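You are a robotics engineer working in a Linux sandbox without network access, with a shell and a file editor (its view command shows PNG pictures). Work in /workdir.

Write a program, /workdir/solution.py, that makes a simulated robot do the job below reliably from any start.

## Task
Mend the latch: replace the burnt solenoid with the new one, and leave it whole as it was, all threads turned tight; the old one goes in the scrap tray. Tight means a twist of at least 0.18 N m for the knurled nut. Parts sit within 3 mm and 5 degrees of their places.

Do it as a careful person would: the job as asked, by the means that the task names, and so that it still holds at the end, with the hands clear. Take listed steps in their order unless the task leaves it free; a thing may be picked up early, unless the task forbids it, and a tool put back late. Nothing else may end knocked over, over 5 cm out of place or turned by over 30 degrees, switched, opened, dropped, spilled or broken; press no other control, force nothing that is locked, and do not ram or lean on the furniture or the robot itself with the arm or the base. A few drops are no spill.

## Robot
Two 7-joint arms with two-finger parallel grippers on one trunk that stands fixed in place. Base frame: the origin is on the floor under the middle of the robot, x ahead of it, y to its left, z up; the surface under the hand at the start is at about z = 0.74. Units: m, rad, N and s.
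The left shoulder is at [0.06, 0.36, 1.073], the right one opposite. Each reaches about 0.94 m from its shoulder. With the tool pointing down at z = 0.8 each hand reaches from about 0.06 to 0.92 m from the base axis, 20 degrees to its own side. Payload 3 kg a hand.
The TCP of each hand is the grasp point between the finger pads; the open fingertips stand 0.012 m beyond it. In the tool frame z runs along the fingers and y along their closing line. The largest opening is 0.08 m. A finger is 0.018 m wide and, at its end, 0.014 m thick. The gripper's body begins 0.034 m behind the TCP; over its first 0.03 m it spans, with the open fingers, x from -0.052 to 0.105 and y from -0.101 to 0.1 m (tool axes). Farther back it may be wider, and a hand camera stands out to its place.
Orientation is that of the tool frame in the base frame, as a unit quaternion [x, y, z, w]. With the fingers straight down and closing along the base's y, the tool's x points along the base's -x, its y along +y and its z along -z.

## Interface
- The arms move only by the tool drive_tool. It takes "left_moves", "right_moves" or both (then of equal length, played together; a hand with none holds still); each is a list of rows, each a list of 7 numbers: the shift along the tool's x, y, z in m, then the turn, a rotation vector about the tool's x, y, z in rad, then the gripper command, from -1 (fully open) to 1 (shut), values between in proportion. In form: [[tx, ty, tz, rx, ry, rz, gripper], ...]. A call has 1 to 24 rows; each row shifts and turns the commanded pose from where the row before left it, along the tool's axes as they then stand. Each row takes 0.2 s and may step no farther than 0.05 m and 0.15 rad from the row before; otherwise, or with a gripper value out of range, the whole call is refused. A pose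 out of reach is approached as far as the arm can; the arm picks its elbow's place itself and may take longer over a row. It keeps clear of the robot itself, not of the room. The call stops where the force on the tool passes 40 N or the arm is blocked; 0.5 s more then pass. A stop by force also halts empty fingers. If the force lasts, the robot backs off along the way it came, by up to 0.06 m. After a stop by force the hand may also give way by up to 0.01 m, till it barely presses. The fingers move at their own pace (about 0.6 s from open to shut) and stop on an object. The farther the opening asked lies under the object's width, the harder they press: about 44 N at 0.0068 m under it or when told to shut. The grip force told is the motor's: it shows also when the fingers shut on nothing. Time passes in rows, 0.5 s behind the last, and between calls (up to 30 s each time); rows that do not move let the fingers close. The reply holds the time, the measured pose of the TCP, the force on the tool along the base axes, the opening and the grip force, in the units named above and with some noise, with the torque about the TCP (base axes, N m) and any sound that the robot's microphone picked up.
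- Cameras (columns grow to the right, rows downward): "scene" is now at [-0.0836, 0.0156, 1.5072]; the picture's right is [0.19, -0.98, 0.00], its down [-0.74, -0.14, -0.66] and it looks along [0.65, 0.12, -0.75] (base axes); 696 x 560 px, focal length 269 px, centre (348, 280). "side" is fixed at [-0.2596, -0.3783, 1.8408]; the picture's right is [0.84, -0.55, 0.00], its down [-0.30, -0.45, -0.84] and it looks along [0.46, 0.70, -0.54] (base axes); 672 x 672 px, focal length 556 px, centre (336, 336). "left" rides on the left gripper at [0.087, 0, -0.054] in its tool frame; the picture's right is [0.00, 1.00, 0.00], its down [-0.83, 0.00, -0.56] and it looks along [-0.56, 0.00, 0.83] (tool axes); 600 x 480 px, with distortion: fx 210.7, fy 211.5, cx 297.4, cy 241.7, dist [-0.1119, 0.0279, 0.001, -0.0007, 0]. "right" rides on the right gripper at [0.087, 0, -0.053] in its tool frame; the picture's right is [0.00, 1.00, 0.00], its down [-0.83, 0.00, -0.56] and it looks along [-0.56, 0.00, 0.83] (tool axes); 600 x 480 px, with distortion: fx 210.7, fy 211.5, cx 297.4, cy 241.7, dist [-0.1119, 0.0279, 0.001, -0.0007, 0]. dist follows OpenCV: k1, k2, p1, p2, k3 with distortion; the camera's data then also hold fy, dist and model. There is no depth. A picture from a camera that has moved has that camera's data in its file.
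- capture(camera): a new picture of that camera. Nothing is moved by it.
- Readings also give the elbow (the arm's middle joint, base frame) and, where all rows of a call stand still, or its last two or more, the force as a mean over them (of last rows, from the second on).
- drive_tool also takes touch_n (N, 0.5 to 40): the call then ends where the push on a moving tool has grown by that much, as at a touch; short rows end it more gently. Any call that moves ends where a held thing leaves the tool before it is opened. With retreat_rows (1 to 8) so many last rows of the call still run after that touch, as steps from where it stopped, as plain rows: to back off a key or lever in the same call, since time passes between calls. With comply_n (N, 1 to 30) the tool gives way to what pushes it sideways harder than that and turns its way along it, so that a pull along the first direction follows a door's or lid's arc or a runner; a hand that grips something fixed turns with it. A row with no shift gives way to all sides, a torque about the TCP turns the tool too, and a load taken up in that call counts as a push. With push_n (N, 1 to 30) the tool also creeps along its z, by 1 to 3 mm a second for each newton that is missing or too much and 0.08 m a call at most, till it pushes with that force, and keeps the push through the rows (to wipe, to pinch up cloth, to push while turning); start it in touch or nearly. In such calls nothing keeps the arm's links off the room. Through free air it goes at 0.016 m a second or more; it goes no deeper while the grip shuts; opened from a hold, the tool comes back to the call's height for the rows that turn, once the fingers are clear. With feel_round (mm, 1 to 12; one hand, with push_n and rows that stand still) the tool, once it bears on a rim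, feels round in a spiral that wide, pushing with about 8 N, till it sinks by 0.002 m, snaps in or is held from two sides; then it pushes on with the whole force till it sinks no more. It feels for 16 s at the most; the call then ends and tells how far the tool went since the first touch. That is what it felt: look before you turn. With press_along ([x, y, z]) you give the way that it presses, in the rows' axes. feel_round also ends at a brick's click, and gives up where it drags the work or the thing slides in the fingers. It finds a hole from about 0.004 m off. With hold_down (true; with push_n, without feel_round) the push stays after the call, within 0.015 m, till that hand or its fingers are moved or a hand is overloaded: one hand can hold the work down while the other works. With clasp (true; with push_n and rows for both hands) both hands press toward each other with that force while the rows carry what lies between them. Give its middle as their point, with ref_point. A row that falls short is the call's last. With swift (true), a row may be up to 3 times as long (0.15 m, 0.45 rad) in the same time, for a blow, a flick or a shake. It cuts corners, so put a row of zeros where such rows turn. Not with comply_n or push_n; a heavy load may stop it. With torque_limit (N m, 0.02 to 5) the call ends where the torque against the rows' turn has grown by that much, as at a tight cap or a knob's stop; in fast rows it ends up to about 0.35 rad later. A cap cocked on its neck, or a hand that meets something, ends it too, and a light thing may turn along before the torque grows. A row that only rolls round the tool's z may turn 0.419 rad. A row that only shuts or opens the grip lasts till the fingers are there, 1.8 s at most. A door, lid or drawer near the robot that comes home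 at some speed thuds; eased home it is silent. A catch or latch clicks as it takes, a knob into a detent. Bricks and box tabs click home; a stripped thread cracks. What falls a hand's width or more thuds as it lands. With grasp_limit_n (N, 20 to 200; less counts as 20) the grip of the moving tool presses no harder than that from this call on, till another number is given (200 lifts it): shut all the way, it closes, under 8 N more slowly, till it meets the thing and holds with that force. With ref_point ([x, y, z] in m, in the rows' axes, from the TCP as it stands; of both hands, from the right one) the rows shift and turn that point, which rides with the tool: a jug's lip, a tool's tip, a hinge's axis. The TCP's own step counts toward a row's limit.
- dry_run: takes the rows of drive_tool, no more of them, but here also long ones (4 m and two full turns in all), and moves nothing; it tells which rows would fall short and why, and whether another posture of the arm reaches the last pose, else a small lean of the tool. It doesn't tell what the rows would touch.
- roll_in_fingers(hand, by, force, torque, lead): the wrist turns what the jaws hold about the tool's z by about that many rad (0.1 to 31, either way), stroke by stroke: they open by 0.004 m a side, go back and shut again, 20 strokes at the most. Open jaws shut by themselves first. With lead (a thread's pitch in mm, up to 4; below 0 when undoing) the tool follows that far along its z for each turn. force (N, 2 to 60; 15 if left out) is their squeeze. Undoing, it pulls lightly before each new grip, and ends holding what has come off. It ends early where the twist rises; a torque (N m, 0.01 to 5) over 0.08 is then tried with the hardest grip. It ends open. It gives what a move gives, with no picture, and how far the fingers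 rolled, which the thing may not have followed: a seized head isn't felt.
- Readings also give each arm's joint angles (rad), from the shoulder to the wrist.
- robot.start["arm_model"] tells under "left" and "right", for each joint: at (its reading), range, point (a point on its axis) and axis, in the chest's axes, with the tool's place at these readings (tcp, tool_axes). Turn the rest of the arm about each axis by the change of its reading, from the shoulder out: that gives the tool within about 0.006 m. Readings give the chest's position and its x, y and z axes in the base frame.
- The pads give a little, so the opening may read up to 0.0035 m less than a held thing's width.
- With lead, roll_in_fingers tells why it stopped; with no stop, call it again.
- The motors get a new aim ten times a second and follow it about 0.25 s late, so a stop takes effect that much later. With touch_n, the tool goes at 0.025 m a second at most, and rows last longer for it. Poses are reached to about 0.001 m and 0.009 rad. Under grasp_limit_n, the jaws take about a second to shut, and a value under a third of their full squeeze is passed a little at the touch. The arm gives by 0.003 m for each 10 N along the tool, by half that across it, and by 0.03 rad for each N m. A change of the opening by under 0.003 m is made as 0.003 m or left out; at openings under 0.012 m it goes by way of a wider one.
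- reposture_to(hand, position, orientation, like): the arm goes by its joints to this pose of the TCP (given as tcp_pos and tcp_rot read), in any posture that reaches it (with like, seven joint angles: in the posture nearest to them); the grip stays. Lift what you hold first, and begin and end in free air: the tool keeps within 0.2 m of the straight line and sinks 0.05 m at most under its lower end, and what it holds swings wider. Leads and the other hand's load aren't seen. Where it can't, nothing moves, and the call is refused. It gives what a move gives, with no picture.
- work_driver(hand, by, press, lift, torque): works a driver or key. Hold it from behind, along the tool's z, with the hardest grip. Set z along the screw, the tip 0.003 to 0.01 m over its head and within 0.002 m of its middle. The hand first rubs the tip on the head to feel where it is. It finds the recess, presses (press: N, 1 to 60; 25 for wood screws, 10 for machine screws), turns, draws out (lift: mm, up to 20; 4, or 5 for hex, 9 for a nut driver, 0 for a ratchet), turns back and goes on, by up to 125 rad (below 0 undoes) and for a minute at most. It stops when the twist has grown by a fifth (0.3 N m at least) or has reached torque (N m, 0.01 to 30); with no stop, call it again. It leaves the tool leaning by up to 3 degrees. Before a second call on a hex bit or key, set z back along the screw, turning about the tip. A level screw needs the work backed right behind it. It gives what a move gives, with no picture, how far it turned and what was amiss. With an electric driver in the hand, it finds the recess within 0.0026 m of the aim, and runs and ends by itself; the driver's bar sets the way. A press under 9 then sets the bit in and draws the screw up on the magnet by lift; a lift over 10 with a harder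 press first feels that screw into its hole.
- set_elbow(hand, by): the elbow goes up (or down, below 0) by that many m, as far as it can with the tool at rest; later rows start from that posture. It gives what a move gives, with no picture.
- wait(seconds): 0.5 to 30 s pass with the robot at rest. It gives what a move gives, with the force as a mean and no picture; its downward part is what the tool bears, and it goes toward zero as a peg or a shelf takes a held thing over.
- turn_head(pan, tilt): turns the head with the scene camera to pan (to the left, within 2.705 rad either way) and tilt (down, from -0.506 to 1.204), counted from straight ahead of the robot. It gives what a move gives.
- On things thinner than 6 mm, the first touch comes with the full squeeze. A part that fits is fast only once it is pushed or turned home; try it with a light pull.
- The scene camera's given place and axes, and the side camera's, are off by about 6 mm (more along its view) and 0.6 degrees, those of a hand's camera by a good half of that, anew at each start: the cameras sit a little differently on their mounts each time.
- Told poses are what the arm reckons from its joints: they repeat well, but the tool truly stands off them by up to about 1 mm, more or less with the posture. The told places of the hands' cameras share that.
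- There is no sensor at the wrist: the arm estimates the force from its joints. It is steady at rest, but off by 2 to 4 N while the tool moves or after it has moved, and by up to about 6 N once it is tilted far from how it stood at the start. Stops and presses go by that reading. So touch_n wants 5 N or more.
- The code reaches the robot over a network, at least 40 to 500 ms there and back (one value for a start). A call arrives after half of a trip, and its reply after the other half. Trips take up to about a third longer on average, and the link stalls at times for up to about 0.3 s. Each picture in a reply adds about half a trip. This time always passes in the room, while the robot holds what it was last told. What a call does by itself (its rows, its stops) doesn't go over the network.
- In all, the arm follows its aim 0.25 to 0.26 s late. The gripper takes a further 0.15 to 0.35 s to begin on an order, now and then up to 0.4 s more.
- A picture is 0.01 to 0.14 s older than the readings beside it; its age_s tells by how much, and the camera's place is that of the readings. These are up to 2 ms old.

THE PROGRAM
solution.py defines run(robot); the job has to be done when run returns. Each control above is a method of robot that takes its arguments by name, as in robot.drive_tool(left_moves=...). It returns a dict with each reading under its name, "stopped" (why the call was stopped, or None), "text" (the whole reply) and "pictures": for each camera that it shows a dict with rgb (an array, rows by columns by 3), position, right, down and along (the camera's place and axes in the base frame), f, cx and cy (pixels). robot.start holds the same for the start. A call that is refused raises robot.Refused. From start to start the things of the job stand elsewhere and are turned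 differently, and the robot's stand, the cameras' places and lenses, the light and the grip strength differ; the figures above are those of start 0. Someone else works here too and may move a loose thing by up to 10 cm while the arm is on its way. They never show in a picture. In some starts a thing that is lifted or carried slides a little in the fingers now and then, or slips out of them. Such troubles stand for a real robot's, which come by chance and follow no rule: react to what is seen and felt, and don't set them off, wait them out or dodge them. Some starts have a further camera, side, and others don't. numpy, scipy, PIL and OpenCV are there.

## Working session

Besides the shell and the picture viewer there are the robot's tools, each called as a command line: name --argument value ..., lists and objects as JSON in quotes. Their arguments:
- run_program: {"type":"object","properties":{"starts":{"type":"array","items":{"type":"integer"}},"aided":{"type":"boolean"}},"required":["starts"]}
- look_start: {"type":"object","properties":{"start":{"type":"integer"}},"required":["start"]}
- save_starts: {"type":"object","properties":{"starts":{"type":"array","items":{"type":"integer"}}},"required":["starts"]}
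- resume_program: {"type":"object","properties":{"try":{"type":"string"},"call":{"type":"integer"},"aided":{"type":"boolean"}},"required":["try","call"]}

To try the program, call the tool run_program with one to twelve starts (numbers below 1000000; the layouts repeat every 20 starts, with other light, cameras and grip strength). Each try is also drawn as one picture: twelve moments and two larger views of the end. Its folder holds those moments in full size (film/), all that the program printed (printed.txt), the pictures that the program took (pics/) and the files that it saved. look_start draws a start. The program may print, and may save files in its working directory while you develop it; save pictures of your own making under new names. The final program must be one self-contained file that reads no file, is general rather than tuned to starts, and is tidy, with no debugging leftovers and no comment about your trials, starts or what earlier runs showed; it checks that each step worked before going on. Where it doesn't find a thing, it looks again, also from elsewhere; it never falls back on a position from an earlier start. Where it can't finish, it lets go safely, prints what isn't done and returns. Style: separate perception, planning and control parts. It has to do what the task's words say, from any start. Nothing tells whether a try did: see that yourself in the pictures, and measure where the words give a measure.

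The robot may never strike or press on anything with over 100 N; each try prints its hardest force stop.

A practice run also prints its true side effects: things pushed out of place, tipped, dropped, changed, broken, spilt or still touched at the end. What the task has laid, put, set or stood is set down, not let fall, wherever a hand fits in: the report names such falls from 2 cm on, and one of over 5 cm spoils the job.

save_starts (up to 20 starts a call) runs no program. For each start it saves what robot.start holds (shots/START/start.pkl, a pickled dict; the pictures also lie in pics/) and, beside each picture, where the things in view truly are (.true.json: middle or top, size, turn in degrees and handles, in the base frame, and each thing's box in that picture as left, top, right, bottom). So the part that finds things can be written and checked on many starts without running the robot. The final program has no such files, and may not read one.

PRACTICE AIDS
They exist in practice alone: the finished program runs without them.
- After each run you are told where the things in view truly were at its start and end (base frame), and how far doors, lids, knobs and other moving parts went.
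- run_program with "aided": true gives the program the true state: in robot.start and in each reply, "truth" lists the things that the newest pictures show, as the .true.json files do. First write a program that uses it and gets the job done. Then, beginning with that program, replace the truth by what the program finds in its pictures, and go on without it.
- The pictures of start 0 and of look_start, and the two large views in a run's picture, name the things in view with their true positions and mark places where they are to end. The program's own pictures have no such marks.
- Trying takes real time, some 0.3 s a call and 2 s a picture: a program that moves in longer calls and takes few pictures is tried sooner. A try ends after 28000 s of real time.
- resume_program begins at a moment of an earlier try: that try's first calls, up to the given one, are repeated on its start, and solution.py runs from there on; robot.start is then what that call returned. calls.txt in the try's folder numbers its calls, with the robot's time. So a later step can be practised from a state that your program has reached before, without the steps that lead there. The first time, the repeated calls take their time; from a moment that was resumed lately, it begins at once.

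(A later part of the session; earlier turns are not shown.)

View /workdir/tmp/a.png

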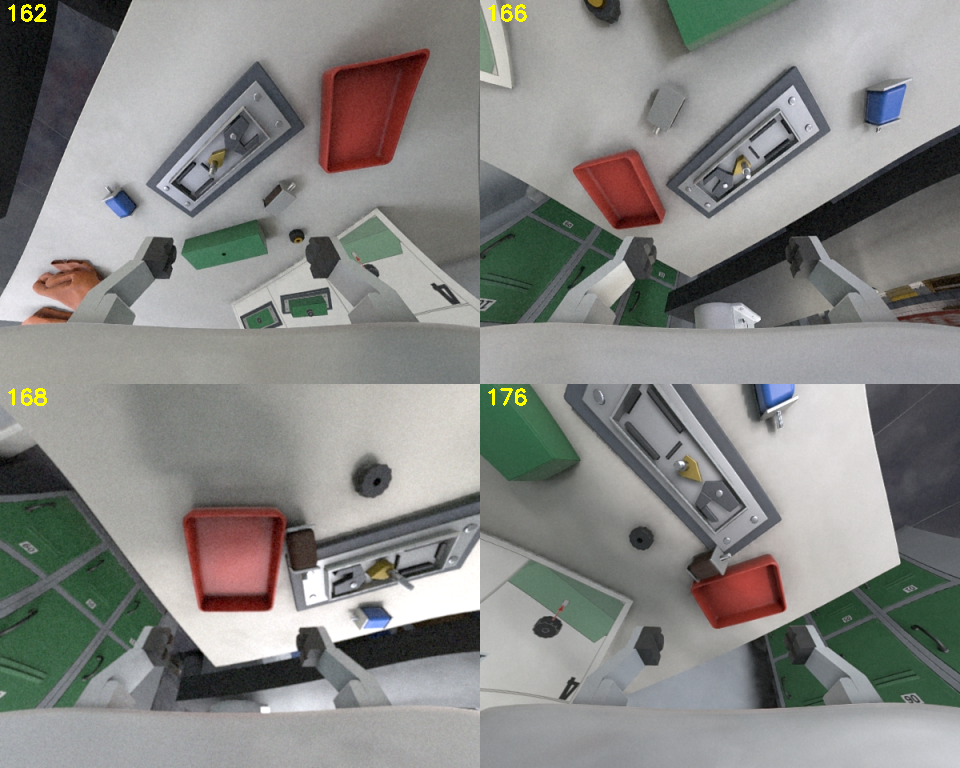

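```bash
cd /workdir && cat src/a_head.py src/b_shapes.py src/d_plan.py
```

```text
"""Mend the locker latch: swap its burnt solenoid for the new one and close it again.

The file has five parts: the shapes of the things, perception (pictures to poses),
planning (poses to hand targets), control (hand targets to robot calls) and the job.
A pose is a 4 x 4 matrix in the base frame; a thing's origin is the middle of its
underside and its x runs along its length.
"""
from contextlib import suppress
from dataclasses import dataclass
from functools import cache

import cv2
import numpy as np
from scipy import ndimage
from scipy.spatial import ConvexHull
from scipy.spatial.transform import Rotation

TABLE = 0.74


class Trouble(Exception):
    """A step of the job could not be done."""


class FellShort(Trouble):
    """A hand did not get to its target, though it met nothing."""


# ---------------------------------------------------------------------------
# Shapes
# ---------------------------------------------------------------------------

def shift(x=0.0, y=0.0, z=0.0, rx=0.0, ry=0.0, rz=0.0):
    """The pose made of a translation and a rotation vector."""
    pose = np.eye(4)
    pose[:3, :3] = Rotation.from_rotvec([rx, ry, rz]).as_matrix()
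    pose[:3, 3] = x, y, z
    return pose


def apply(pose, points):
    """Points, moved by a pose or by each of a stack of poses."""
    offset = pose[:, None, :3, 3] if pose.ndim == 3 else pose[:3, 3]
    return np.asarray(points) @ np.swapaxes(pose[..., :3, :3], -1, -2) + offset


def heading(pose):
    return np.arctan2(pose[..., 1, 0], pose[..., 0, 0])


def lean(pose):
    return np.arccos(np.clip(pose[..., 2, 2], -1, 1))


def wrapped(angle):
    return (angle + np.pi) % (2 * np.pi) - np.pi


def at_height(pose, z):
    return shift(z=z - pose[2, 3]) @ pose


def upright(pose, angle=None):
    """The pose without its lean, and with another heading if one is given."""
    return shift(*pose[:3, 3], rz=heading(pose) if angle is None else angle)


def apart(one, other):
    """Level distance between two poses."""
    return float(np.linalg.norm(one[:2, 3] - other[:2, 3]))


def alike(one, other, distance):
    return apart(one, other) < distance and abs(wrapped(heading(one) - heading(other))) < 0.1


def stands(pose):
    """Whether a pose is upright on the table."""
    return lean(pose) < 1e-3 and abs(pose[2, 3] - TABLE) < 1e-4


class Solid:
    """A convex body of one colour, with sample points along its edges."""

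    def __init__(self, colour, corners, spacing=0.0025):
        self.colour = colour
        self.corners = np.array(corners, float)
        hull = ConvexHull(self.corners)
        self.planes = np.unique(hull.equations.round(7), axis=0)
        samples = []
        for face, neighbours in enumerate(hull.neighbors):
            for opposite, other in enumerate(neighbours):
                normals = hull.equations[[face, other], :3]
                if other < face or normals[0] @ normals[1] > 0.9999:
                    continue
                a, b = self.corners[np.delete(hull.simplices[face], opposite)]
                length = np.linalg.norm(b - a)
                count = int(length / spacing)
                samples += [(a + (b - a) * (k + 0.5) / count, (b - a) / length, *normals)
                            for k in range(count)]
        self.samples = np.array(samples).reshape(-1, 4, 3)

    def outline(self, eye):
        """Points and directions of the edges that bound the body as seen from eye."""
        facing = np.einsum("nkd,nd->nk", self.samples[:, 2:], eye - self.samples[:, 0]) > 0
        rim = self.samples[facing[:, 0] != facing[:, 1]]
        return rim[:, 0], rim[:, 1]

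    def entry(self, eye, rays):
        """The multiple of each ray at which it enters the body (inf for a miss)."""
        speed = rays @ self.planes[:, :3].T
        height = self.planes[:, :3] @ eye + self.planes[:, 3]
        crossing = -height / np.where(abs(speed) < 1e-12, 1e-12, speed)
        enter = np.where(speed < 0, crossing, -np.inf).max(axis=1)
        leave = np.where(speed >= 0, crossing, np.inf).min(axis=1)
        return np.where((enter < leave) & (leave > 0), enter, np.inf)


def box(xs, ys, zs):
    return [(x, y, z) for x in xs for y in ys for z in zs]


def slab(length, width, bottom, top):
    return box((-length / 2, length / 2), (-width / 2, width / 2), (bottom, top))


def drum(radius, bottom, top, sides=32):
    angles = np.arange(sides) * 2 * np.pi / sides
    return [(radius * np.cos(a), radius * np.sin(a), z) for a in angles for z in (bottom, top)]


def swept(corners, ways):
    return [np.add(corner, way) for corner in corners for way in ways]


def rounded(length, width, bottom, top, radius):
    """A slab with all its edges rounded."""
    ways = np.array([way for way in box(*[(-1, 0, 1)] * 3) if any(way)], float)
    ways *= radius / np.linalg.norm(ways, axis=1, keepdims=True)
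    return swept(slab(length - 2 * radius, width - 2 * radius, bottom + radius, top - radius), ways)


def solenoid_solids(colour, coil):
    """A coil in a steel frame that covers its ends and its underside."""
    ends = [box((0.017 * end, 0.020 * end), (-0.012, 0.012), (0, 0.024)) for end in (-1, 1)]
    return (Solid(colour, coil, 0.002), *(Solid("steel", plate, 0.002) for plate in (*ends, slab(0.036, 0.024, 0, 0.002))))


@dataclass(frozen=True, eq=False)
class Part:
    """A loose thing. Its first solid is the one it is recognised by."""
    name: str
    solids: tuple
    length: float
    width: float
    height: float
    grasp_z: float = 0.0      # of the TCP over the underside
    jaw_gap: float = 0.0      # opening of the jaws on the way to it

    @property
    def colour(self):
        return self.solids[0].colour

    @property
    def long(self):
        """Whether its heading matters."""
        return self.length > self.width

    def middle(self, pose):
        return apply(pose, (0, 0, self.height / 2))

    def lowest(self, pose):
        return min(apply(pose, solid.corners)[:, 2].min() for solid in self.solids)

    def turned(self, pose, **rotation):
        """The pose, turned about the part's middle and its own axes."""
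        return pose @ shift(z=self.height / 2, **rotation) @ shift(z=-self.height / 2)


NUT = Part("nut", (Solid("black", drum(0.0125, 0.0045, 0.016), 0.002), Solid("brass", drum(0.0072, 0, 0.0045, 16), 0.002)),
           0.026, 0.026, 0.016, 0.0145, 0.042)
COVER = Part("cover", (Solid("green", slab(0.136, 0.052, 0, 0.032)),), 0.136, 0.052, 0.032, 0.018, 0.08)
NEW = Part("new solenoid", solenoid_solids("blue", rounded(0.035, 0.0225, 0.0015, 0.0235, 0.004)),
           0.040, 0.024, 0.024, 0.024, 0.042)
OLD = Part("burnt solenoid", solenoid_solids("brown", rounded(0.036, 0.0225, 0.001, 0.0245, 0.003)),
           0.040, 0.024, 0.024, 0.024, 0.042)
TRAY = Part("scrap tray", (Solid("red", swept(slab(0.097, 0.071, 0, 0.025), drum(0.007, 0, 0, 8)), 0.004),),
            0.112, 0.087, 0.025)

PLUNGER = 0.012           # beyond a solenoid's body
FINGERTIP = 0.012         # beyond the TCP
WIDEST = 0.08             # opening of the jaws
PALM = 0.034              # behind the TCP

# The latch's origin is on the table under its stud; its x runs from the pocket to the stud.
PLATE_Z = 0.013
STUD_Z = 0.054
LATCH_BASE = (Solid("dark", slab(0.200, 0.084, 0, 0.0097), 0.004),
              Solid("steel", slab(0.176, 0.060, 0.010, PLATE_Z), 0.004))
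LATCH_RIM = Solid("steel", slab(0.128, 0.044, PLATE_Z, 0.023), 1.0)
SEAT = {NEW: shift(x=-0.038, z=PLATE_Z), OLD: shift(x=-0.038, z=PLATE_Z),
        COVER: shift(z=PLATE_Z), NUT: shift(z=PLATE_Z + COVER.height)}


def placed(solids, pose):
    """A scene is a list of (solid, pose)."""
    return [(solid, pose) for solid in solids]


def latch_scene(parts):
    """The latch with the given parts in their seats, in its own frame."""
    return placed(LATCH_BASE, np.eye(4)) + [body for part in parts for body in placed(part.solids, SEAT[part])]


def hand_solids(opening):
    """Fingers and palm, as far as they hide things from the hand's camera.

    The hand's frame is upright: its origin is the TCP, its z runs from the fingertips to
    the wrist, and its camera looks along x.
    """
    half = opening / 2 - 0.001
    solids = [Solid("hand", box((-0.03, 0.06), (-0.11, 0.11), (0.038, 0.06)), 1.0)]
    for side in (-1, 1):
        pad = box((-0.011, 0.011), (side * half, side * (half + 0.018)), (-0.011, 0.008))
        link = (box((-0.011, 0.011), (side * (half + 0.004), side * (half + 0.021)), (0.0, 0.006))
                + box((-0.014, 0.014), (side * (half + 0.016), side * (half + 0.045)), (0.04,)))
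        solids += [Solid("hand", pad, 1.0), Solid("hand", link, 1.0)]
    return solids


# ---------------------------------------------------------------------------
# Planning
# ---------------------------------------------------------------------------

SIDE = {"left": 1, "right": -1}
SHOULDER = {side: np.array([0.06, 0.36 * sign]) for side, sign in SIDE.items()}
REST = {side: shift(0.36, 0.40 * sign, 1.08) for side, sign in SIDE.items()}
REST_POSTURE = (0.2, -0.85, -0.3, 2.75, -0.23, 1.22, 0.08)      # from which an arm stretches out with its elbow up
NEAREST, FARTHEST = 0.25, 0.785   # of the wrist from the shoulder, seen from above
WRIST_MIDDLE = np.pi / 4          # by which the middle of the last joint's range points inward
WRIST_RANGE = np.radians(150)
MOST_LEAN = 1.0
MARGIN = 0.008                    # between what moves and what stands
LATCH_BLOCKS = (Solid("other", slab(0.200, 0.084, 0, 0.010), 1.0), Solid("other", slab(0.176, 0.060, 0, PLATE_Z), 1.0),
                Solid("other", slab(0.128, 0.044, 0, 0.023), 1.0), Solid("other", slab(0.012, 0.012, 0, STUD_Z), 1.0))


def from_shoulder(side, pose):
    return pose[..., :2, 3] - SHOULDER[side]


def bearing(side, pose):
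    out = from_shoulder(side, pose)
    return np.arctan2(out[..., 1], out[..., 0])


def wrist_angle(side, pose):
    """How far the last joint is from the middle of its range at a hand pose."""
    return wrapped(heading(pose) - bearing(side, pose) + SIDE[side] * WRIST_MIDDLE)


def with_wrist(side, pose, angle):
    """The hand pose at the same place that has this wrist angle."""
    return upright(pose, heading(pose) + angle - wrist_angle(side, pose))


def wrist_turn(side, start, goal, wrist):
    """The turn about the vertical between two hand poses that stays within the wrist's range."""
    return wrist_angle(side, goal) - wrist + bearing(side, goal) - bearing(side, start)


def comfortable(side, pose):
    """Whether an arm reaches a hand pose, or each of a stack, clear of the resting hand and with its wrist bent."""
    out, tilt = from_shoulder(side, pose), pose[..., :2, 2]
    wrist = pose[..., :2, 3] + 0.2 * tilt
    distance = np.linalg.norm(wrist - SHOULDER[side], axis=-1)
    inward = -np.sum(tilt * out, axis=-1) / np.linalg.norm(out, axis=-1)
    return ((distance > NEAREST) & (distance < FARTHEST - 0.04 * lean(pose)) & (lean(pose) < MOST_LEAN)
            & (np.linalg.norm(wrist - REST[side][:2, 3] * (1, -1), axis=-1) > 0.23)
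            & (inward < np.clip(1.5 * (distance - 0.33), 0.05, 0.27))
            & (abs(wrist_angle(side, pose)) < WRIST_RANGE - 1.4 * lean(pose)))


def nearer_side(pose):
    return min(SIDE, key=lambda side: np.linalg.norm(from_shoulder(side, pose)))


def extent(part):
    """Half the length and half the width of a part; a solenoid's plunger counts at both ends."""
    return part.length / 2 + (PLUNGER if part in (NEW, OLD) else 0), part.width / 2


@cache
def block(part):
    length, width = extent(part)
    return Solid("other", slab(2 * length, 2 * width, 0, part.height), 1.0)


def block_points(part):
    spread = (np.linspace(-half, half, int(half / 0.007) + 2) for half in extent(part))
    return np.array(box(*spread, (0, part.height)))


def finger_points(gap):
    return np.array([(x, side * (gap / 2 + out * share), z) for z, out in ((-FINGERTIP, 0.014), (0.002, 0.019), (0.018, 0.03))
                     for x in (-0.009, 0.009) for side in (-1, 1) for share in (0, 0.5, 1)])


def hand_points(gap):
    """Points on the underside of the hand: fingers, palm and camera."""
    palm = [(x, y, PALM if abs(x) < 0.04 else 0.044)
            for x in np.linspace(-0.052, 0.052, 7) for y in np.linspace(-0.101, 0.101, 13)]
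    camera = [(x, y, z) for x, z in ((-0.07, 0.035), (-0.093, 0.045), (-0.105, 0.062)) for y in np.linspace(-0.04, 0.04, 5)]
    return np.vstack([finger_points(gap), palm, camera])


def room(points, bodies):
    """The least distance of points (in the last but one axis) from placed solids."""
    return np.min([-depth_in(body, points).max(axis=-1) for body in bodies], axis=0)


def clear_heights(poses, points, bodies, floor):
    """How high each of a stack of poses must be for its points to stay over the floor height and off the bodies."""
    points = apply(poses, points)
    lifts = [TABLE + floor - points[..., 2].min(axis=1)]
    for solid, place in bodies:
        normals = solid.planes[:, :3] @ place[:3, :3].T
        heights = (points - place[:3, 3]) @ normals.T + solid.planes[:, 3]
        lifts.append(((MARGIN - heights) / np.maximum(normals[:, 2], 1e-6)).min(axis=2).max(axis=1))
    return poses[:, 2, 3] + np.maximum(np.max(lifts, axis=0), 0)


def between(start, goal, turn, stride):
    """Evenly spaced hand poses from start to goal, both included, turning about the vertical by turn."""
    first, last = (Rotation.from_matrix((shift(rz=-heading(pose)) @ pose)[:3, :3]).as_rotvec() for pose in (start, goal))
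    way = goal[:3, 3] - start[:3, 3]
    count = int(np.ceil(max(np.linalg.norm(way) / stride, (abs(turn) + np.linalg.norm(last - first)) / 0.14, 1) - 1e-6))
    return np.array([shift(*(start[:3, 3] + share * way), rz=heading(start) + share * turn)
                     @ shift(0, 0, 0, *(first + share * (last - first))) for share in np.linspace(0, 1, count + 1)])


def route(start, goal, turn, stride, points, bodies, floor):
    """Hand poses that lead from start to goal and pass low over what lies between."""
    poses = between(start, goal, turn, stride)
    straight = poses[:, 2, 3].copy()
    heights = clear_heights(poses, points, bodies, floor)
    poses[:, 2, 3] = np.maximum(straight, ndimage.maximum_filter1d(np.where(heights > straight + 1e-6, heights, 0), 3))
    raised = poses[:, 2, 3] > straight + 1e-6
    return list(poses[0 if raised[0] else 1:]) + [goal] * int(raised[-1])


def viewpoints(side, spot, height, wrist, points, bodies):
    """Four hand poses over a spot, or as near as the arm reaches, a quarter turn apart; the handiest first."""
    out = spot[:2] - SHOULDER[side]
    out *= np.clip(np.linalg.norm(out), NEAREST + 0.05, FARTHEST - 0.01) / np.linalg.norm(out)
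    ring = np.array([shift(*(SHOULDER[side] + out), spot[2] + height, rz=angle) for angle in np.arange(12) * np.pi / 6])
    centre = at_height(ring[0], clear_heights(ring, points, bodies, 0.04).max() + 0.005)
    return [with_wrist(side, centre, np.copysign(np.pi / 4, wrist) * k) for k in (3, 1, -1, -3)]


@dataclass
class Grasp:
    part: Part
    side: str
    offset: np.ndarray        # the part's pose in the hand's frame
    width: float              # of the part between the pads
    gap: float                # of the jaws on the way to it
    rest: np.ndarray          # how the part is to stand when it is put down over the origin
    direct: bool = False      # whether the part can go to its goal in this grasp

    def hand_at(self, pose, above=0.0):
        """The hand pose that holds the part this far above a pose."""
        return shift(z=above) @ pose @ np.linalg.inv(self.offset)


def roominess(space):
    return np.where(space > 0.0005, np.minimum(space / 0.003, 1), -np.inf)


@dataclass
class Surroundings:
    """What a grasp has to fit in with."""
    bodies: list
    leaflet: tuple
    failed: list              # hand poses at which a grasp has gone wrong

    def merit(self, hands, gap):
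        points = apply(hands, hand_points(gap))
        space = np.min([room(points, self.bodies), (room(points, [self.leaflet]) + 0.012) / 8,
                        1.5 * (points[..., 2].min(axis=-1) - TABLE)], axis=0)
        differences = [np.linalg.norm((hands - hand) * (1, 1, 1, 15), axis=(-2, -1)) for hand in self.failed]
        return roominess(space) - 0.6 * sum(difference < 0.3 for difference in differences)


def proper_grasp(part, pose, side, goals, surroundings):
    """The roomiest grasp from straight above for an upright part, or None; if it can be, one that serves for a goal."""
    best, chosen = -np.inf, None
    for turn in np.arange(0, 2 * np.pi, np.pi if part.long else np.pi / 6):
        for gap, higher in ((part.jaw_gap, 0), (part.width + 0.009, 0), (part.width + 0.009, 0.004)):
            for arm in SIDE:
                grasp = Grasp(part, arm, shift(z=-part.grasp_z - higher, rz=turn), part.width, gap, np.eye(4))
                hand = grasp.hand_at(pose)
                ends = [grasp.hand_at(goal) if part.long else goal for goal in goals if arm == side or part is OLD]
                wrists = [wrist_angle(arm, end) for end in ends if comfortable(arm, end)]
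                grasp.direct = bool(wrists)
                merit = (surroundings.merit(hand, gap) + 0.9 * grasp.direct + 0.2 * (arm == side) - 0.2 * (gap != part.jaw_gap)
                         - 60 * higher - 0.05 * abs(np.subtract(wrists or 0, wrist_angle(arm, hand))).min())
                if comfortable(arm, hand) and merit > best:
                    best, chosen = merit, grasp
    return chosen


def grips(part):
    """Places for the pads on a part: a frame with y along the closing line, the width there, the jaws' gap,
    and how near the fingertips that place may come to lie."""
    if part is NUT:
        places = [(shift(z=z, rz=k * np.pi / 6), part.width, 0.040, 0.008) for z in (0.007, 0.010, 0.0135) for k in range(6)]
        places += [(shift(z=0.008, rx=np.pi / 2), part.height, 0.030, 0.008)]
    elif part is COVER:
        stations = np.linspace(-0.048, 0.048, 5)
        places = [(shift(x, 0, 0.016), part.width, 0.068, 0.012) for x in stations]
        places += [(shift(x, wall, 0.016, rx=np.pi / 2), part.height, 0.048, 0.004) for x in stations for wall in (-0.022, 0.022)]
    else:
        places = [(shift(z=0.012, rx=turn), part.width, 0.036, 0.012) for turn in (0, np.pi / 2)]
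        places += [(shift(z=0.012, rz=np.pi / 2), part.length + PLUNGER, 0.076, 0.008)]
    return [(frame @ shift(rz=turn), *sizes) for frame, *sizes in places for turn in (0, np.pi)]


def tips_needed(part, rest):
    """How many quarter turns it takes to get a part upright from the way it rests."""
    axis = np.argmax(abs(rest[2, :3]))
    if part in (NEW, OLD) and axis == 0:
        return 3      # it might be put on its plunger
    if part is OLD or rest[2, 2] > 0.7:
        return 0
    return 2 if axis == 2 or (part is COVER and axis == 1) else 1


def righting_grasp(part, pose, side, surroundings):
    """A grasp for a part that lies any way up, in which it can be put down as nearly upright as may be; or None."""
    angles, asides, depths = np.array(box(np.radians(np.arange(0, 360, 5)), (-0.004, 0, 0.004), (0, 0.004, 0.008, 0.012))).T
    holds = np.array([shift(ry=angle) @ shift(x=x, z=z) for angle, x, z in zip(angles, asides, depths)])
    quarters, slants = np.array(box(np.arange(4) * np.pi / 2, np.radians((0, -5, 5, -10, 10)), (0,))).T[:2]
    turns = np.array([shift(ry=angle) for angle in quarters + slants])
    lowest = np.array([apply(turn @ holds, hand_points(0))[..., 2].min(axis=1) for turn in turns])
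    leans = lean(turns[:, None] @ holds)
    best, chosen = -np.inf, None
    for frame, width, gap, deepest in grips(part):
        rests = turns @ np.linalg.inv(frame)
        heights = np.array([-part.lowest(rest) for rest in rests])
        costs = np.array([3 * tips_needed(part, rest) for rest in rests]) + 3 * abs(slants)
        endings = np.where(leans < MOST_LEAN, roominess(heights[:, None] + lowest) - costs[:, None] - 0.3 * leans, -np.inf)
        offsets, hands = np.linalg.inv(frame @ holds), pose @ frame @ holds
        fitting = (depths <= deepest) & (apply(offsets, block(part).corners)[..., 2].max(axis=1) < PALM - 0.002)
        for arm in SIDE:
            ks = np.flatnonzero(fitting & comfortable(arm, hands) & np.isfinite(endings.max(axis=0)))
            merits = (2 * surroundings.merit(hands[ks], gap) + endings.max(axis=0)[ks] + 0.2 * (arm == side) - 0.3 * lean(hands[ks])
                      - 20 * (depths[ks] + abs(asides[ks])) - 10 * abs(frame[0, 3]) - 0.3 * (width != part.width))
            if merits.max(initial=-np.inf) > best:
                best, k = merits.max(), ks[np.argmax(merits)]
                ending = np.argmax(endings[:, k])
                chosen = Grasp(part, arm, offsets[k], width, gap, shift(z=heights[ending]) @ rests[ending])
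    return chosen


def standoff(hand, part, pose):
    """The pose from which the open fingers come down along their own planes to a hand pose."""
    up = np.array([0, 0, 1.0]) - hand[2, 1] * hand[:3, 1]
    depth = apply(pose, block(part).corners)[:, 2].max() - apply(hand, finger_points(0))[:, 2].min()
    return shift(*up * (depth + 0.015) / up[2]) @ hand


def ease_of_taking(part, places, bodies):
    """How well a part that rests the same way at each of some places can be taken again, to be lifted or tipped."""
    tips = tips_needed(part, places[0])
    if not tips:
        hands = places @ shift(z=part.grasp_z)
        return 1.0 * comfortable("right", hands) + (part is OLD) * comfortable("left", hands)
    x, y = places[0, :2, 2 if tips == 1 else 0 if part is COVER else 1]      # the way that the hand has to lean
    hands = np.array([shift(*part.middle(place), rz=np.arctan2(y, x)) for place in places])
    return np.max([np.where(comfortable("right", leaning), np.minimum(room(apply(leaning, hand_points(0.06)), bodies), 0.015), -1)
                   for leaning in (hands @ shift(ry=0.87), hands @ shift(rz=np.pi) @ shift(ry=-0.58))], axis=0).clip(-0.01) * 150


def parking_place(grasp, now, latch, others, bench):
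    """A free place on the table for a held part, near the hand, from which the right arm can take it again."""
    part = grasp.part
    fixed, loose = placed(LATCH_BLOCKS, latch), others + placed(LATCH_BLOCKS[-1:], latch)
    spots = np.array(box(latch[0, 3] + np.arange(-0.15, 0.24, 0.015), latch[1, 3] + np.arange(-0.39, 0.3, 0.015), (TABLE,)))
    moves = np.array([shift(*spot) for spot in spots[bench.inset(spots) > 0.03]])
    footprint = np.vstack([block_points(part), finger_points(part.jaw_gap)[:12] + (0, 0, part.grasp_z)])
    best, chosen = -np.inf, None
    for turn in np.arange(0, 2 * np.pi, np.pi / 8):
        places = moves @ shift(rz=heading(latch) + turn) @ grasp.rest
        places = places[comfortable(grasp.side, grasp.hand_at(places))
                        & (room(apply(places, block_points(part)), fixed + others) > 0.005)]
        if not len(places):
            continue
        hands, ground = grasp.hand_at(places), apply(places, footprint)
        ground[..., 2] = TABLE + 0.002
        whole = apply(hands, hand_points(grasp.gap))
        space = np.min([bench.inset(apply(places, block(part).corners)).min(axis=1) / 0.08, room(ground, fixed) / 0.012,
                        room(ground, loose) / 0.035, room(whole, [bench.leaflet]) / 0.04,
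                        room(ground, [bench.leaflet]) / 0.03], axis=0)
        turning = abs(wrist_angle(grasp.side, hands) - wrist_angle(grasp.side, now))
        merits = (roominess(room(whole, fixed + others)) + np.minimum(space, 1)
                  + ease_of_taking(part, places, fixed + others + [bench.leaflet])
                  - 0.08 * turning - 1.5 * np.linalg.norm(hands[:, :2, 3] - now[:2, 3], axis=1))
        if merits.max() > best:
            best, chosen = merits.max(), places[np.argmax(merits)]
    if chosen is None:
        raise Trouble(f"there is no room to put the {part.name} down")
    return chosen


def tray_places(tray):
    """Poses of a solenoid in the tray: in its middle, and aslant to leave room for plunger and fingers."""
    return [tray @ shift(z=0.004, rz=np.radians(angle)) for angle in (55, 125, 235, 305)]


def handiest(grasp, places, now, surroundings):
    """Of some places for a held part, the one that the arm reaches best from where it is."""
    hands = grasp.hand_at(np.array(places))
    turning = abs(wrist_angle(grasp.side, hands) - wrist_angle(grasp.side, now))
    merits = np.maximum(surroundings.merit(hands, grasp.gap), -1) + 10 * comfortable(grasp.side, hands) - 0.1 * turning
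    return places[np.argmax(merits)]
```

```bash
cd /workdir && cat src/e_ctrl.py && sed -n 1,260p src/f_job.py
```

```text
# ---------------------------------------------------------------------------
# Control
# ---------------------------------------------------------------------------

TOOL_SIGNS = np.array([-1.0, 1.0, -1.0])      # the tool's axes against the hand's upright ones
ROW_TIME = 0.2
ROWS_A_CALL = 24
TOUCH = 8.0                                   # of what the hand is feeling for
BUMP = 15.0                                   # against what should not be in the way
FULL_GRIP = 50


class Arm:
    """One arm with its gripper and camera. All poses are those of the upright hand frame."""

    def __init__(self, robot, side):
        self.robot = robot
        self.side = side
        self.reply = robot.start
        self.aim = self.pose
        self.gap = self.opening
        self.camera_to_hand = np.linalg.inv(camera_pose(robot.start["pictures"][side])) @ self.pose
        self.mount = np.eye(4)
        self.fell_short = False

    @property
    def pose(self):
        pose = shift(*self.reply[f"{self.side}_tcp_pos"])
        pose[:3, :3] = Rotation.from_quat(self.reply[f"{self.side}_tcp_rot"]).as_matrix() * TOOL_SIGNS
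        return pose

    @property
    def opening(self):
        return self.reply[f"{self.side}_opening"]

    @property
    def joints(self):
        return self.reply[f"{self.side}_joint angles"]

    @property
    def wrist(self):
        """The wrist angle of the aim, counted on past half a turn as the last joint tells."""
        joint = SIDE[self.side] * (self.joints[6] + WRIST_MIDDLE)
        return joint + wrapped(wrist_angle(self.side, self.aim) - joint)

    @property
    def strained(self):
        """Whether the joints have drifted to where one of them may come to its end."""
        return self.fell_short or abs(self.joints[2]) > 1.3 or abs(self.joints[4]) > 1.6

    def holds(self, width):
        return self.gap == 0 and -0.004 < self.opening - width < 0.002

    def look(self):
        picture = self.robot.capture(camera=self.side)["pictures"][self.side]
        return View(picture, self.mount, self.camera_to_hand, self.opening)

    def drive(self, steps, **options):
        """Plays steps (shift and turn in the hand's frame); returns why they were stopped, or None."""
        command = float(np.clip(1 - 2 * self.gap / WIDEST, -1, 1))
        rows = [[*(np.tile(TOOL_SIGNS, 2) * step).tolist(), command] for step in steps]
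        calls = -(-len(rows) // ROWS_A_CALL)
        for chunk in np.array_split(np.array(rows), calls):
            self.reply = self.robot.drive_tool(**{f"{self.side}_moves": chunk.tolist()}, **options)
            if self.reply["stopped"]:
                self.aim = self.pose
                break
        return self.reply["stopped"]

    def move(self, *targets, speed=0.2, rest=0, **options):
        """Goes through the targets in straight lines; returns why it was stopped, or None."""
        steps, pose, wrist = [], self.aim, self.wrist
        for target in targets:
            steps += line_steps(pose, target, wrist_turn(self.side, pose, target, wrist), speed * ROW_TIME)
            pose, wrist = target, wrist_angle(self.side, target)
        self.aim = pose
        return self.drive(steps + [np.zeros(6)] * rest, **options)

    def reach(self, *targets, **options):
        """A move through free air, which has to arrive."""
        stopped = self.move(*targets, **options)
        distance, angle = self.miss(targets[-1])
        if stopped:
            raise Trouble(f"the {self.side} hand was stopped on its way ({stopped})")
        if distance > 0.008 or angle > 0.08:
            self.aim, self.fell_short = self.pose, True
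            raise FellShort(f"the {self.side} hand fell short")

    def settle(self, target):
        """Brings the measured pose as close to a nearby target as the arm allows."""
        for _ in range(2):
            distance, angle = self.miss(target)
            if distance < 0.0003 and angle < 0.004:
                break
            self.aim = self.pose
            self.reach(target, speed=0.05, rest=1)
        self.aim = target

    def miss(self, target):
        error = np.linalg.inv(self.pose) @ target
        return np.linalg.norm(error[:3, 3]), Rotation.from_matrix(error[:3, :3]).magnitude()

    def approach(self, target, force=TOUCH, speed=0.015):
        """Goes slowly and straight to a target; returns whether it met something on the way."""
        way = target[:3, 3] - self.aim[:3, 3]
        touched = self.move(target, speed=speed, touch_n=force) is not None
        if touched:
            self.aim = shift(*way * (way @ (self.pose - target)[:3, 3]) / max(way @ way, 1e-12)) @ target
        return touched

    def lower(self, z, force=TOUCH):
        return self.approach(at_height(self.aim, z), force)

    def pause(self):
        self.drive([np.zeros(6)])

    def open(self, gap):
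        if gap != self.gap:
            self.gap = gap
            self.pause()

    def close(self, force=FULL_GRIP):
        self.gap = 0
        self.drive([np.zeros(6)], grasp_limit_n=force)

    def raise_elbow(self):
        """Many turns of the wrist swing the elbow out; this brings it back up."""
        if abs(self.joints[2]) > 0.9:
            self.reply = self.robot.set_elbow(hand=self.side, by=0.2)

    def take_posture(self, pose, joints):
        """Goes to a pose by the joints, and brings them as near to these angles as may be."""
        with suppress(self.robot.Refused):
            orientation = Rotation.from_matrix(pose[:3, :3] * TOOL_SIGNS).as_quat()
            self.reply = self.robot.reposture_to(hand=self.side, position=pose[:3, 3].tolist(),
                                                 orientation=orientation.tolist(), like=list(joints))
            self.aim, self.fell_short = self.pose, False
        if apart(self.aim, pose) > 0.01:
            raise Trouble(f"the {self.side} arm is stuck")

    def feel_height(self, face, gap):
        """How far a level face lies above the given pose of it, as the fingertips find it."""
        hand = face @ shift(z=FINGERTIP)
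        self.open(gap)
        self.reach(shift(z=0.012) @ hand, speed=0.1)
        self.approach(shift(z=-0.006) @ hand, speed=0.007)
        height = self.pose[2, 3] - hand[2, 3]
        self.reach(shift(z=0.007) @ self.aim)
        return height

    def feel_in(self):
        """Feels round for the seat of what the hand presses on its rim."""
        self.drive([np.zeros(6)] * 4, push_n=9, feel_round=3)
        self.aim = self.pose

    def twist(self, angle, step, **options):
        """Rolls the upright hand about its own axis; returns the angle turned and whether it was stopped."""
        count = int(np.ceil(abs(angle) / step))
        start, before = self.aim, self.wrist
        stopped = self.drive([np.array([0, 0, 0, 0, 0, angle / count])] * count, **options) is not None
        if stopped:
            self.pause()
        self.aim = upright(start, heading(self.pose)) if stopped else start @ shift(rz=angle)
        return abs(self.wrist - before), stopped

    def comes_free(self):
        """Pulls lightly at what the hand holds: it either follows, or the hand goes back."""
        start = at_height(self.aim, self.pose[2, 3])
        for pull, least in ((0.003, 0.0012), (0.006, 0.0036)):
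            self.move(shift(z=pull) @ start, rest=1)
            if self.pose[2, 3] - start[2, 3] < least:
                self.move(start)
                return False
        return True


def line_steps(start, goal, turn, stride):
    """Equal steps from one hand pose to another, turning about the vertical by turn."""
    if np.allclose(start[:3, 3], goal[:3, 3], atol=1e-9) and max(lean(start), lean(goal)) < 1e-6:
        count = max(1, int(np.ceil(abs(turn) / 0.4)))
        return [np.array([0, 0, 0, 0, 0, turn / count])] * count
    poses = between(start, goal, turn, stride)
    moves = np.linalg.inv(poses[:-1]) @ poses[1:]
    return list(np.c_[moves[:, :3, 3], Rotation.from_matrix(moves[:, :3, :3]).as_rotvec()])


# ---------------------------------------------------------------------------
# The job
# ---------------------------------------------------------------------------

THREAD = 0.006            # how far the nut rises before it is free
NUT_GRIP_Z = 0.019        # of the TCP over the nut's seat
NUT_TORQUE = 0.3          # leaves room for the error of the reading
STROKE = np.radians(270)
MOST_STROKES = 14
MOUNT_SLACK = (0.003, 0.003, 0.008, 0.007, 0.007, 0.007)


class Job:
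    def __init__(self, robot):
        self.robot = robot
        self.arms = {side: Arm(robot, side) for side in SIDE}
        self.right = self.arms["right"]
        self.latch = None
        self.bench = None
        self.where = {}               # the last known pose of each part
        self.seated = set()           # the parts that sit in the latch
        self.plunger_known = False    # whether the new solenoid's pose points to its plunger
        self.calibrated = set()       # the arms whose camera's mount is known
        self.held = None              # the grasp in which a part is held
        self.failed = []              # hand poses at which a grasp has gone wrong

    # The steps, in their order

    def steps(self):
        return [("find the latch", self.survey),
                ("find the tray and the new solenoid", self.take_stock),
                ("take the nut off", lambda: self.take_off(NUT)),
                ("take the cover off", lambda: self.take_off(COVER)),
                ("find the burnt solenoid", self.find_pocket),
                ("put the burnt solenoid in the scrap tray", self.scrap_old),
                ("fit the new solenoid", lambda: self.install(NEW)),
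                ("put the cover back", lambda: self.install(COVER)),
                ("turn the nut tight", self.refit_nut),
                ("take the hands away", self.withdraw)]

    def survey(self):
        """Finds the latch, calibrates the right camera on it and maps the table."""
        arm = self.right
        self.retire(self.arms["left"])
        high, latch = self.find_latch()
        closed = latch_scene({COVER, NUT})
        views = [high]
        for z, turn in ((0.16, -np.pi / 2), (0.10, np.pi / 2), (0.09, 0)):
            hand = latch @ shift(z=z, rz=turn)
            arm.reach(upright(hand, heading(arm.aim)), hand, rest=2)
            views.append(arm.look())
        found = fit(views, closed, latch, (0.01, 0.01, 0, 0, 0, 0.05), (), MOUNT_SLACK, (24, 14, 8, 4, 2, 2))
        if found.support < 0.6:
            raise Trouble("the latch does not look as expected")

        height = arm.feel_height(found.pose @ SEAT[NUT], NUT.jaw_gap)
        if abs(height) > 0.004:
            raise Trouble("the cover's top is not where it seemed")
        found = fit(views, closed, shift(z=height) @ found.pose, (0.002, 0.002, 0, 0, 0, 0.01), (), MOUNT_SLACK, (4, 2, 2))
        self.latch, arm.mount = found.pose, found.mount
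        self.calibrated.add(arm)
        self.seated = {NUT, COVER, OLD}
        self.where = {part: self.seat(part) for part in self.seated}

        trays = [(TRAY.solids[0], pose) for score, pose in blobs(high, TRAY)[:1] if score > 0.6]
        self.bench = Bench(high, self.latch, self.scene() + trays)
        for part in (TRAY, NEW):
            self.where.update((part, pose) for pose in candidates(high, part, self.bench)[:1])

    def take_stock(self):
        """Looks for what the first view did not show, so that nothing is put down on it."""
        if TRAY not in self.where:
            self.look_in_tray()
        if NEW not in self.where:
            self.locate(NEW)

    def take_off(self, part):
        self.locate(part)
        if room(apply(self.where[part], block_points(part)), self.bodies(part)) < 0.015:
            self.pick(part, "right", [])
            self.park()

    def find_pocket(self):
        """Looks into the open latch for the burnt solenoid, which tells which way round the latch is."""
        ends = [self.latch, self.latch @ shift(rz=np.pi)]
        for turn in (0, -np.pi / 2):
            self.travel(self.right, self.latch @ shift(z=0.1, rz=turn), rest=1)
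            view = self.right.look()
            shares = [colour_share(view, OLD, end @ SEAT[OLD]) for end in ends]
            if max(shares) > min(shares) + 0.3:
                if shares[1] > shares[0]:
                    self.latch = ends[1]
                    self.where[COVER] = COVER.turned(self.where[COVER], rz=np.pi)
                self.where[OLD] = self.seat(OLD)
                return
        raise Trouble("the burnt solenoid does not show in the latch")

    def scrap_old(self):
        if not self.look_in_tray() or OLD in self.seated:
            self.fetch(OLD, nearer_side(self.where[TRAY]), tray_places(self.where[TRAY]))
            self.set_down(self.over_tray())
            if not self.look_in_tray():
                raise Trouble("the burnt solenoid does not show in the tray")
        del self.where[OLD]

    def install(self, part):
        self.fetch(part, "right", [self.seat(part)])
        if not self.insert(self.seat(part), 0.003):
            raise Trouble(f"the {part.name} does not go into its place")
        self.release(self.seat(part))
        self.locate(part)
        if part not in self.seated:
            raise Trouble(f"the {part.name} does not sit in its place")

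    def refit_nut(self):
        wound = with_wrist("right", shift(z=THREAD) @ self.seat(NUT), STROKE / 2)
        self.fetch(NUT, "right", [wound])
        self.catch_thread(wound)
        self.run_down()
        self.release(self.seat(NUT))
        if abs(self.right.feel_height(upright(self.seat(NUT) @ shift(z=NUT.height), heading(self.right.aim)), 0.012)) > 0.002:
            raise Trouble("the nut has come tight short of the cover")

    def withdraw(self):
        for arm in self.arms.values():
            self.retire(arm)

    # What is known

    @property
    def holder(self):
        return self.arms[self.held.side]

    def seat(self, part):
        return self.latch @ SEAT[part]

    def loose(self, *without):
        """The parts other than these and the held one, with their poses."""
        return [(part, pose) for part, pose in self.where.items() if part not in (*without, self.held and self.held.part)]

    def scene(self, *without):
        """What the cameras should see, but for the given parts."""
        parts = self.loose(TRAY, *without)
        if self.held and self.held.part not in without:
            parts.append((self.held.part, self.holder.pose @ self.held.offset))
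        return placed((*LATCH_BASE, LATCH_RIM), self.latch) + [body for part, pose in parts for body in placed(part.solids, pose)]

    def clutter(self, *without):
        return [(block(part), pose) for part, pose in self.loose(*without)] + self.bench.heaps

    def bodies(self, *without):
        """What the hands must keep clear of."""
        return placed(LATCH_BLOCKS, self.latch) + self.clutter(*without) + [self.bench.leaflet]

    def surroundings(self, *without):
        return Surroundings(placed(LATCH_BLOCKS, self.latch) + self.clutter(*without), self.bench.leaflet, self.failed)

    # Looking

    def find_latch(self):
        """Looks down on the latch from high up; returns that view and the latch's rough pose."""
        arm = self.right
        for rough in self.latch_hints():
            arm.reach(at_height(arm.aim, max(arm.aim[2, 3], REST["right"][2, 3])),
                      shift(rough[0, 3] + 0.037, rough[1, 3] - 0.12, 1.10), rest=1)
            view = arm.look()
            for score, pose in blobs(view, COVER, TABLE + PLATE_Z):
                if score > 0.8 and apart(pose, rough) < 0.04:
                    latch = at_height(upright(pose, heading(pose) % np.pi), TABLE)
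                    return view, fit([view], latch_scene({COVER, NUT}), latch, (0.01, 0.01, 0, 0, 0, 0.1), spans=(4, 2)).pose
        raise Trouble("the latch is nowhere to be seen")

    def latch_hints(self):
        """Places where the head's camera sees something like the cover: as it stands, then with the hands away."""
        for pan in (None, 0.0, 0.4, -0.4):
            if pan is not None:
                self.withdraw()
                self.robot.turn_head(pan=pan, tilt=0.95)
            view = View(self.robot.capture(camera="scene")["pictures"]["scene"])
            yield from (pose for score, pose in blobs(view, COVER, TABLE + PLATE_Z)[:2]
                        if score > 0.8 and comfortable("right", upright(pose, 0)))

    def calibrate(self, arm):
        """Finds how an arm's camera sits on its mount, from two opposite views of the latch."""
        views = []
        for z, turn in ((0.16, np.pi / 2), (0.11, -np.pi / 2)):
            self.go(arm, self.latch @ shift(z=z, rz=turn), rest=2)
            views.append(arm.look())
        found = fit(views, latch_scene(self.seated - {OLD}), self.latch, (0,) * 6, (), MOUNT_SLACK, (16, 8, 4, 2, 2))
        if found.support < 0.5:
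            raise Trouble(f"the {arm.side} camera does not show the latch as expected")
        arm.mount = found.mount
        self.calibrated.add(arm)

    def views_of(self, side, spot, height):
        """Views of a spot from four sides, taken one by one."""
        arm = self.arms[side]
        arm.open(WIDEST)
        hands = viewpoints(side, spot, height, arm.wrist, hand_points(WIDEST), self.bodies())
        self.travel(arm, hands[0], rest=1)
        yield arm.look()
        for hand in hands[1:]:
            arm.reach(hand, rest=1)
            yield arm.look()
        arm.raise_elbow()

    def study(self, part, spot, height):
        side = "right" if comfortable("right", with_wrist("right", shift(*spot), 0)) else nearer_side(shift(*spot))
        return Study(list(self.views_of(side, spot, height)), part, self.scene(part), self.bench)

    def searches(self, part):
        """Points at which a part may be: its last known place, then what shows from high over the table."""
        last = part.middle(self.where.get(part, self.latch))
        if part in self.where:
            yield last
        for sideways in (0.0, -0.18, 0.12):
            yield from self.study(part, self.latch[:3, 3] + (0, sideways, 0), 0.25).spots(last, 0.6)[:3]

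    def locate(self, part):
        """Finds a part, however it lies, and notes its pose."""
        if part in self.seated:
            return
        for spot in self.searches(part):
            for last in (False, True):
                study = self.study(part, spot, 0.06 + part.length / 4)
                pose = study.find(spot)
                if pose is None:
                    break
                if last or apart(shift(*part.middle(pose)), shift(*spot)) < 0.03:
                    return self.note(part, pose, study.views)
                spot = part.middle(pose)
        raise Trouble(f"the {part.name} is nowhere to be seen")

    def note(self, part, pose, views):
        if sits(part, pose, self.seat(part)):
            self.seated.add(part)
            pose = self.seat(part)
        if part is NEW:
            ahead = plunger_ahead(views, pose) if stands(pose) else None
            self.plunger_known = ahead is not None
            pose = ahead if self.plunger_known else pose
        elif part is COVER:
            pose = facing_like(part, pose, self.where[part])
        self.where[part] = pose

    def look_in_tray(self):
        """Finds the tray and notes its pose; returns whether something lies in it, and not across its rim."""
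        for spot in self.searches(TRAY):
            guess, views = self.where.get(TRAY, shift(*spot[:2], TABLE)), []
            for view in self.views_of(nearer_side(shift(*spot)), spot, 0.09):
                tray = sight(view, TRAY, guess, self.scene(), self.bench)
                if tray is not None:
                    self.where[TRAY] = tray
                    if apart(tray, shift(*spot)) > 0.04:
                        raise Trouble("the tray has been moved")
                    views.append(view)
                    if rim_is_bare(views, tray):
                        return filled(view, tray)
            if views:
                return False
```

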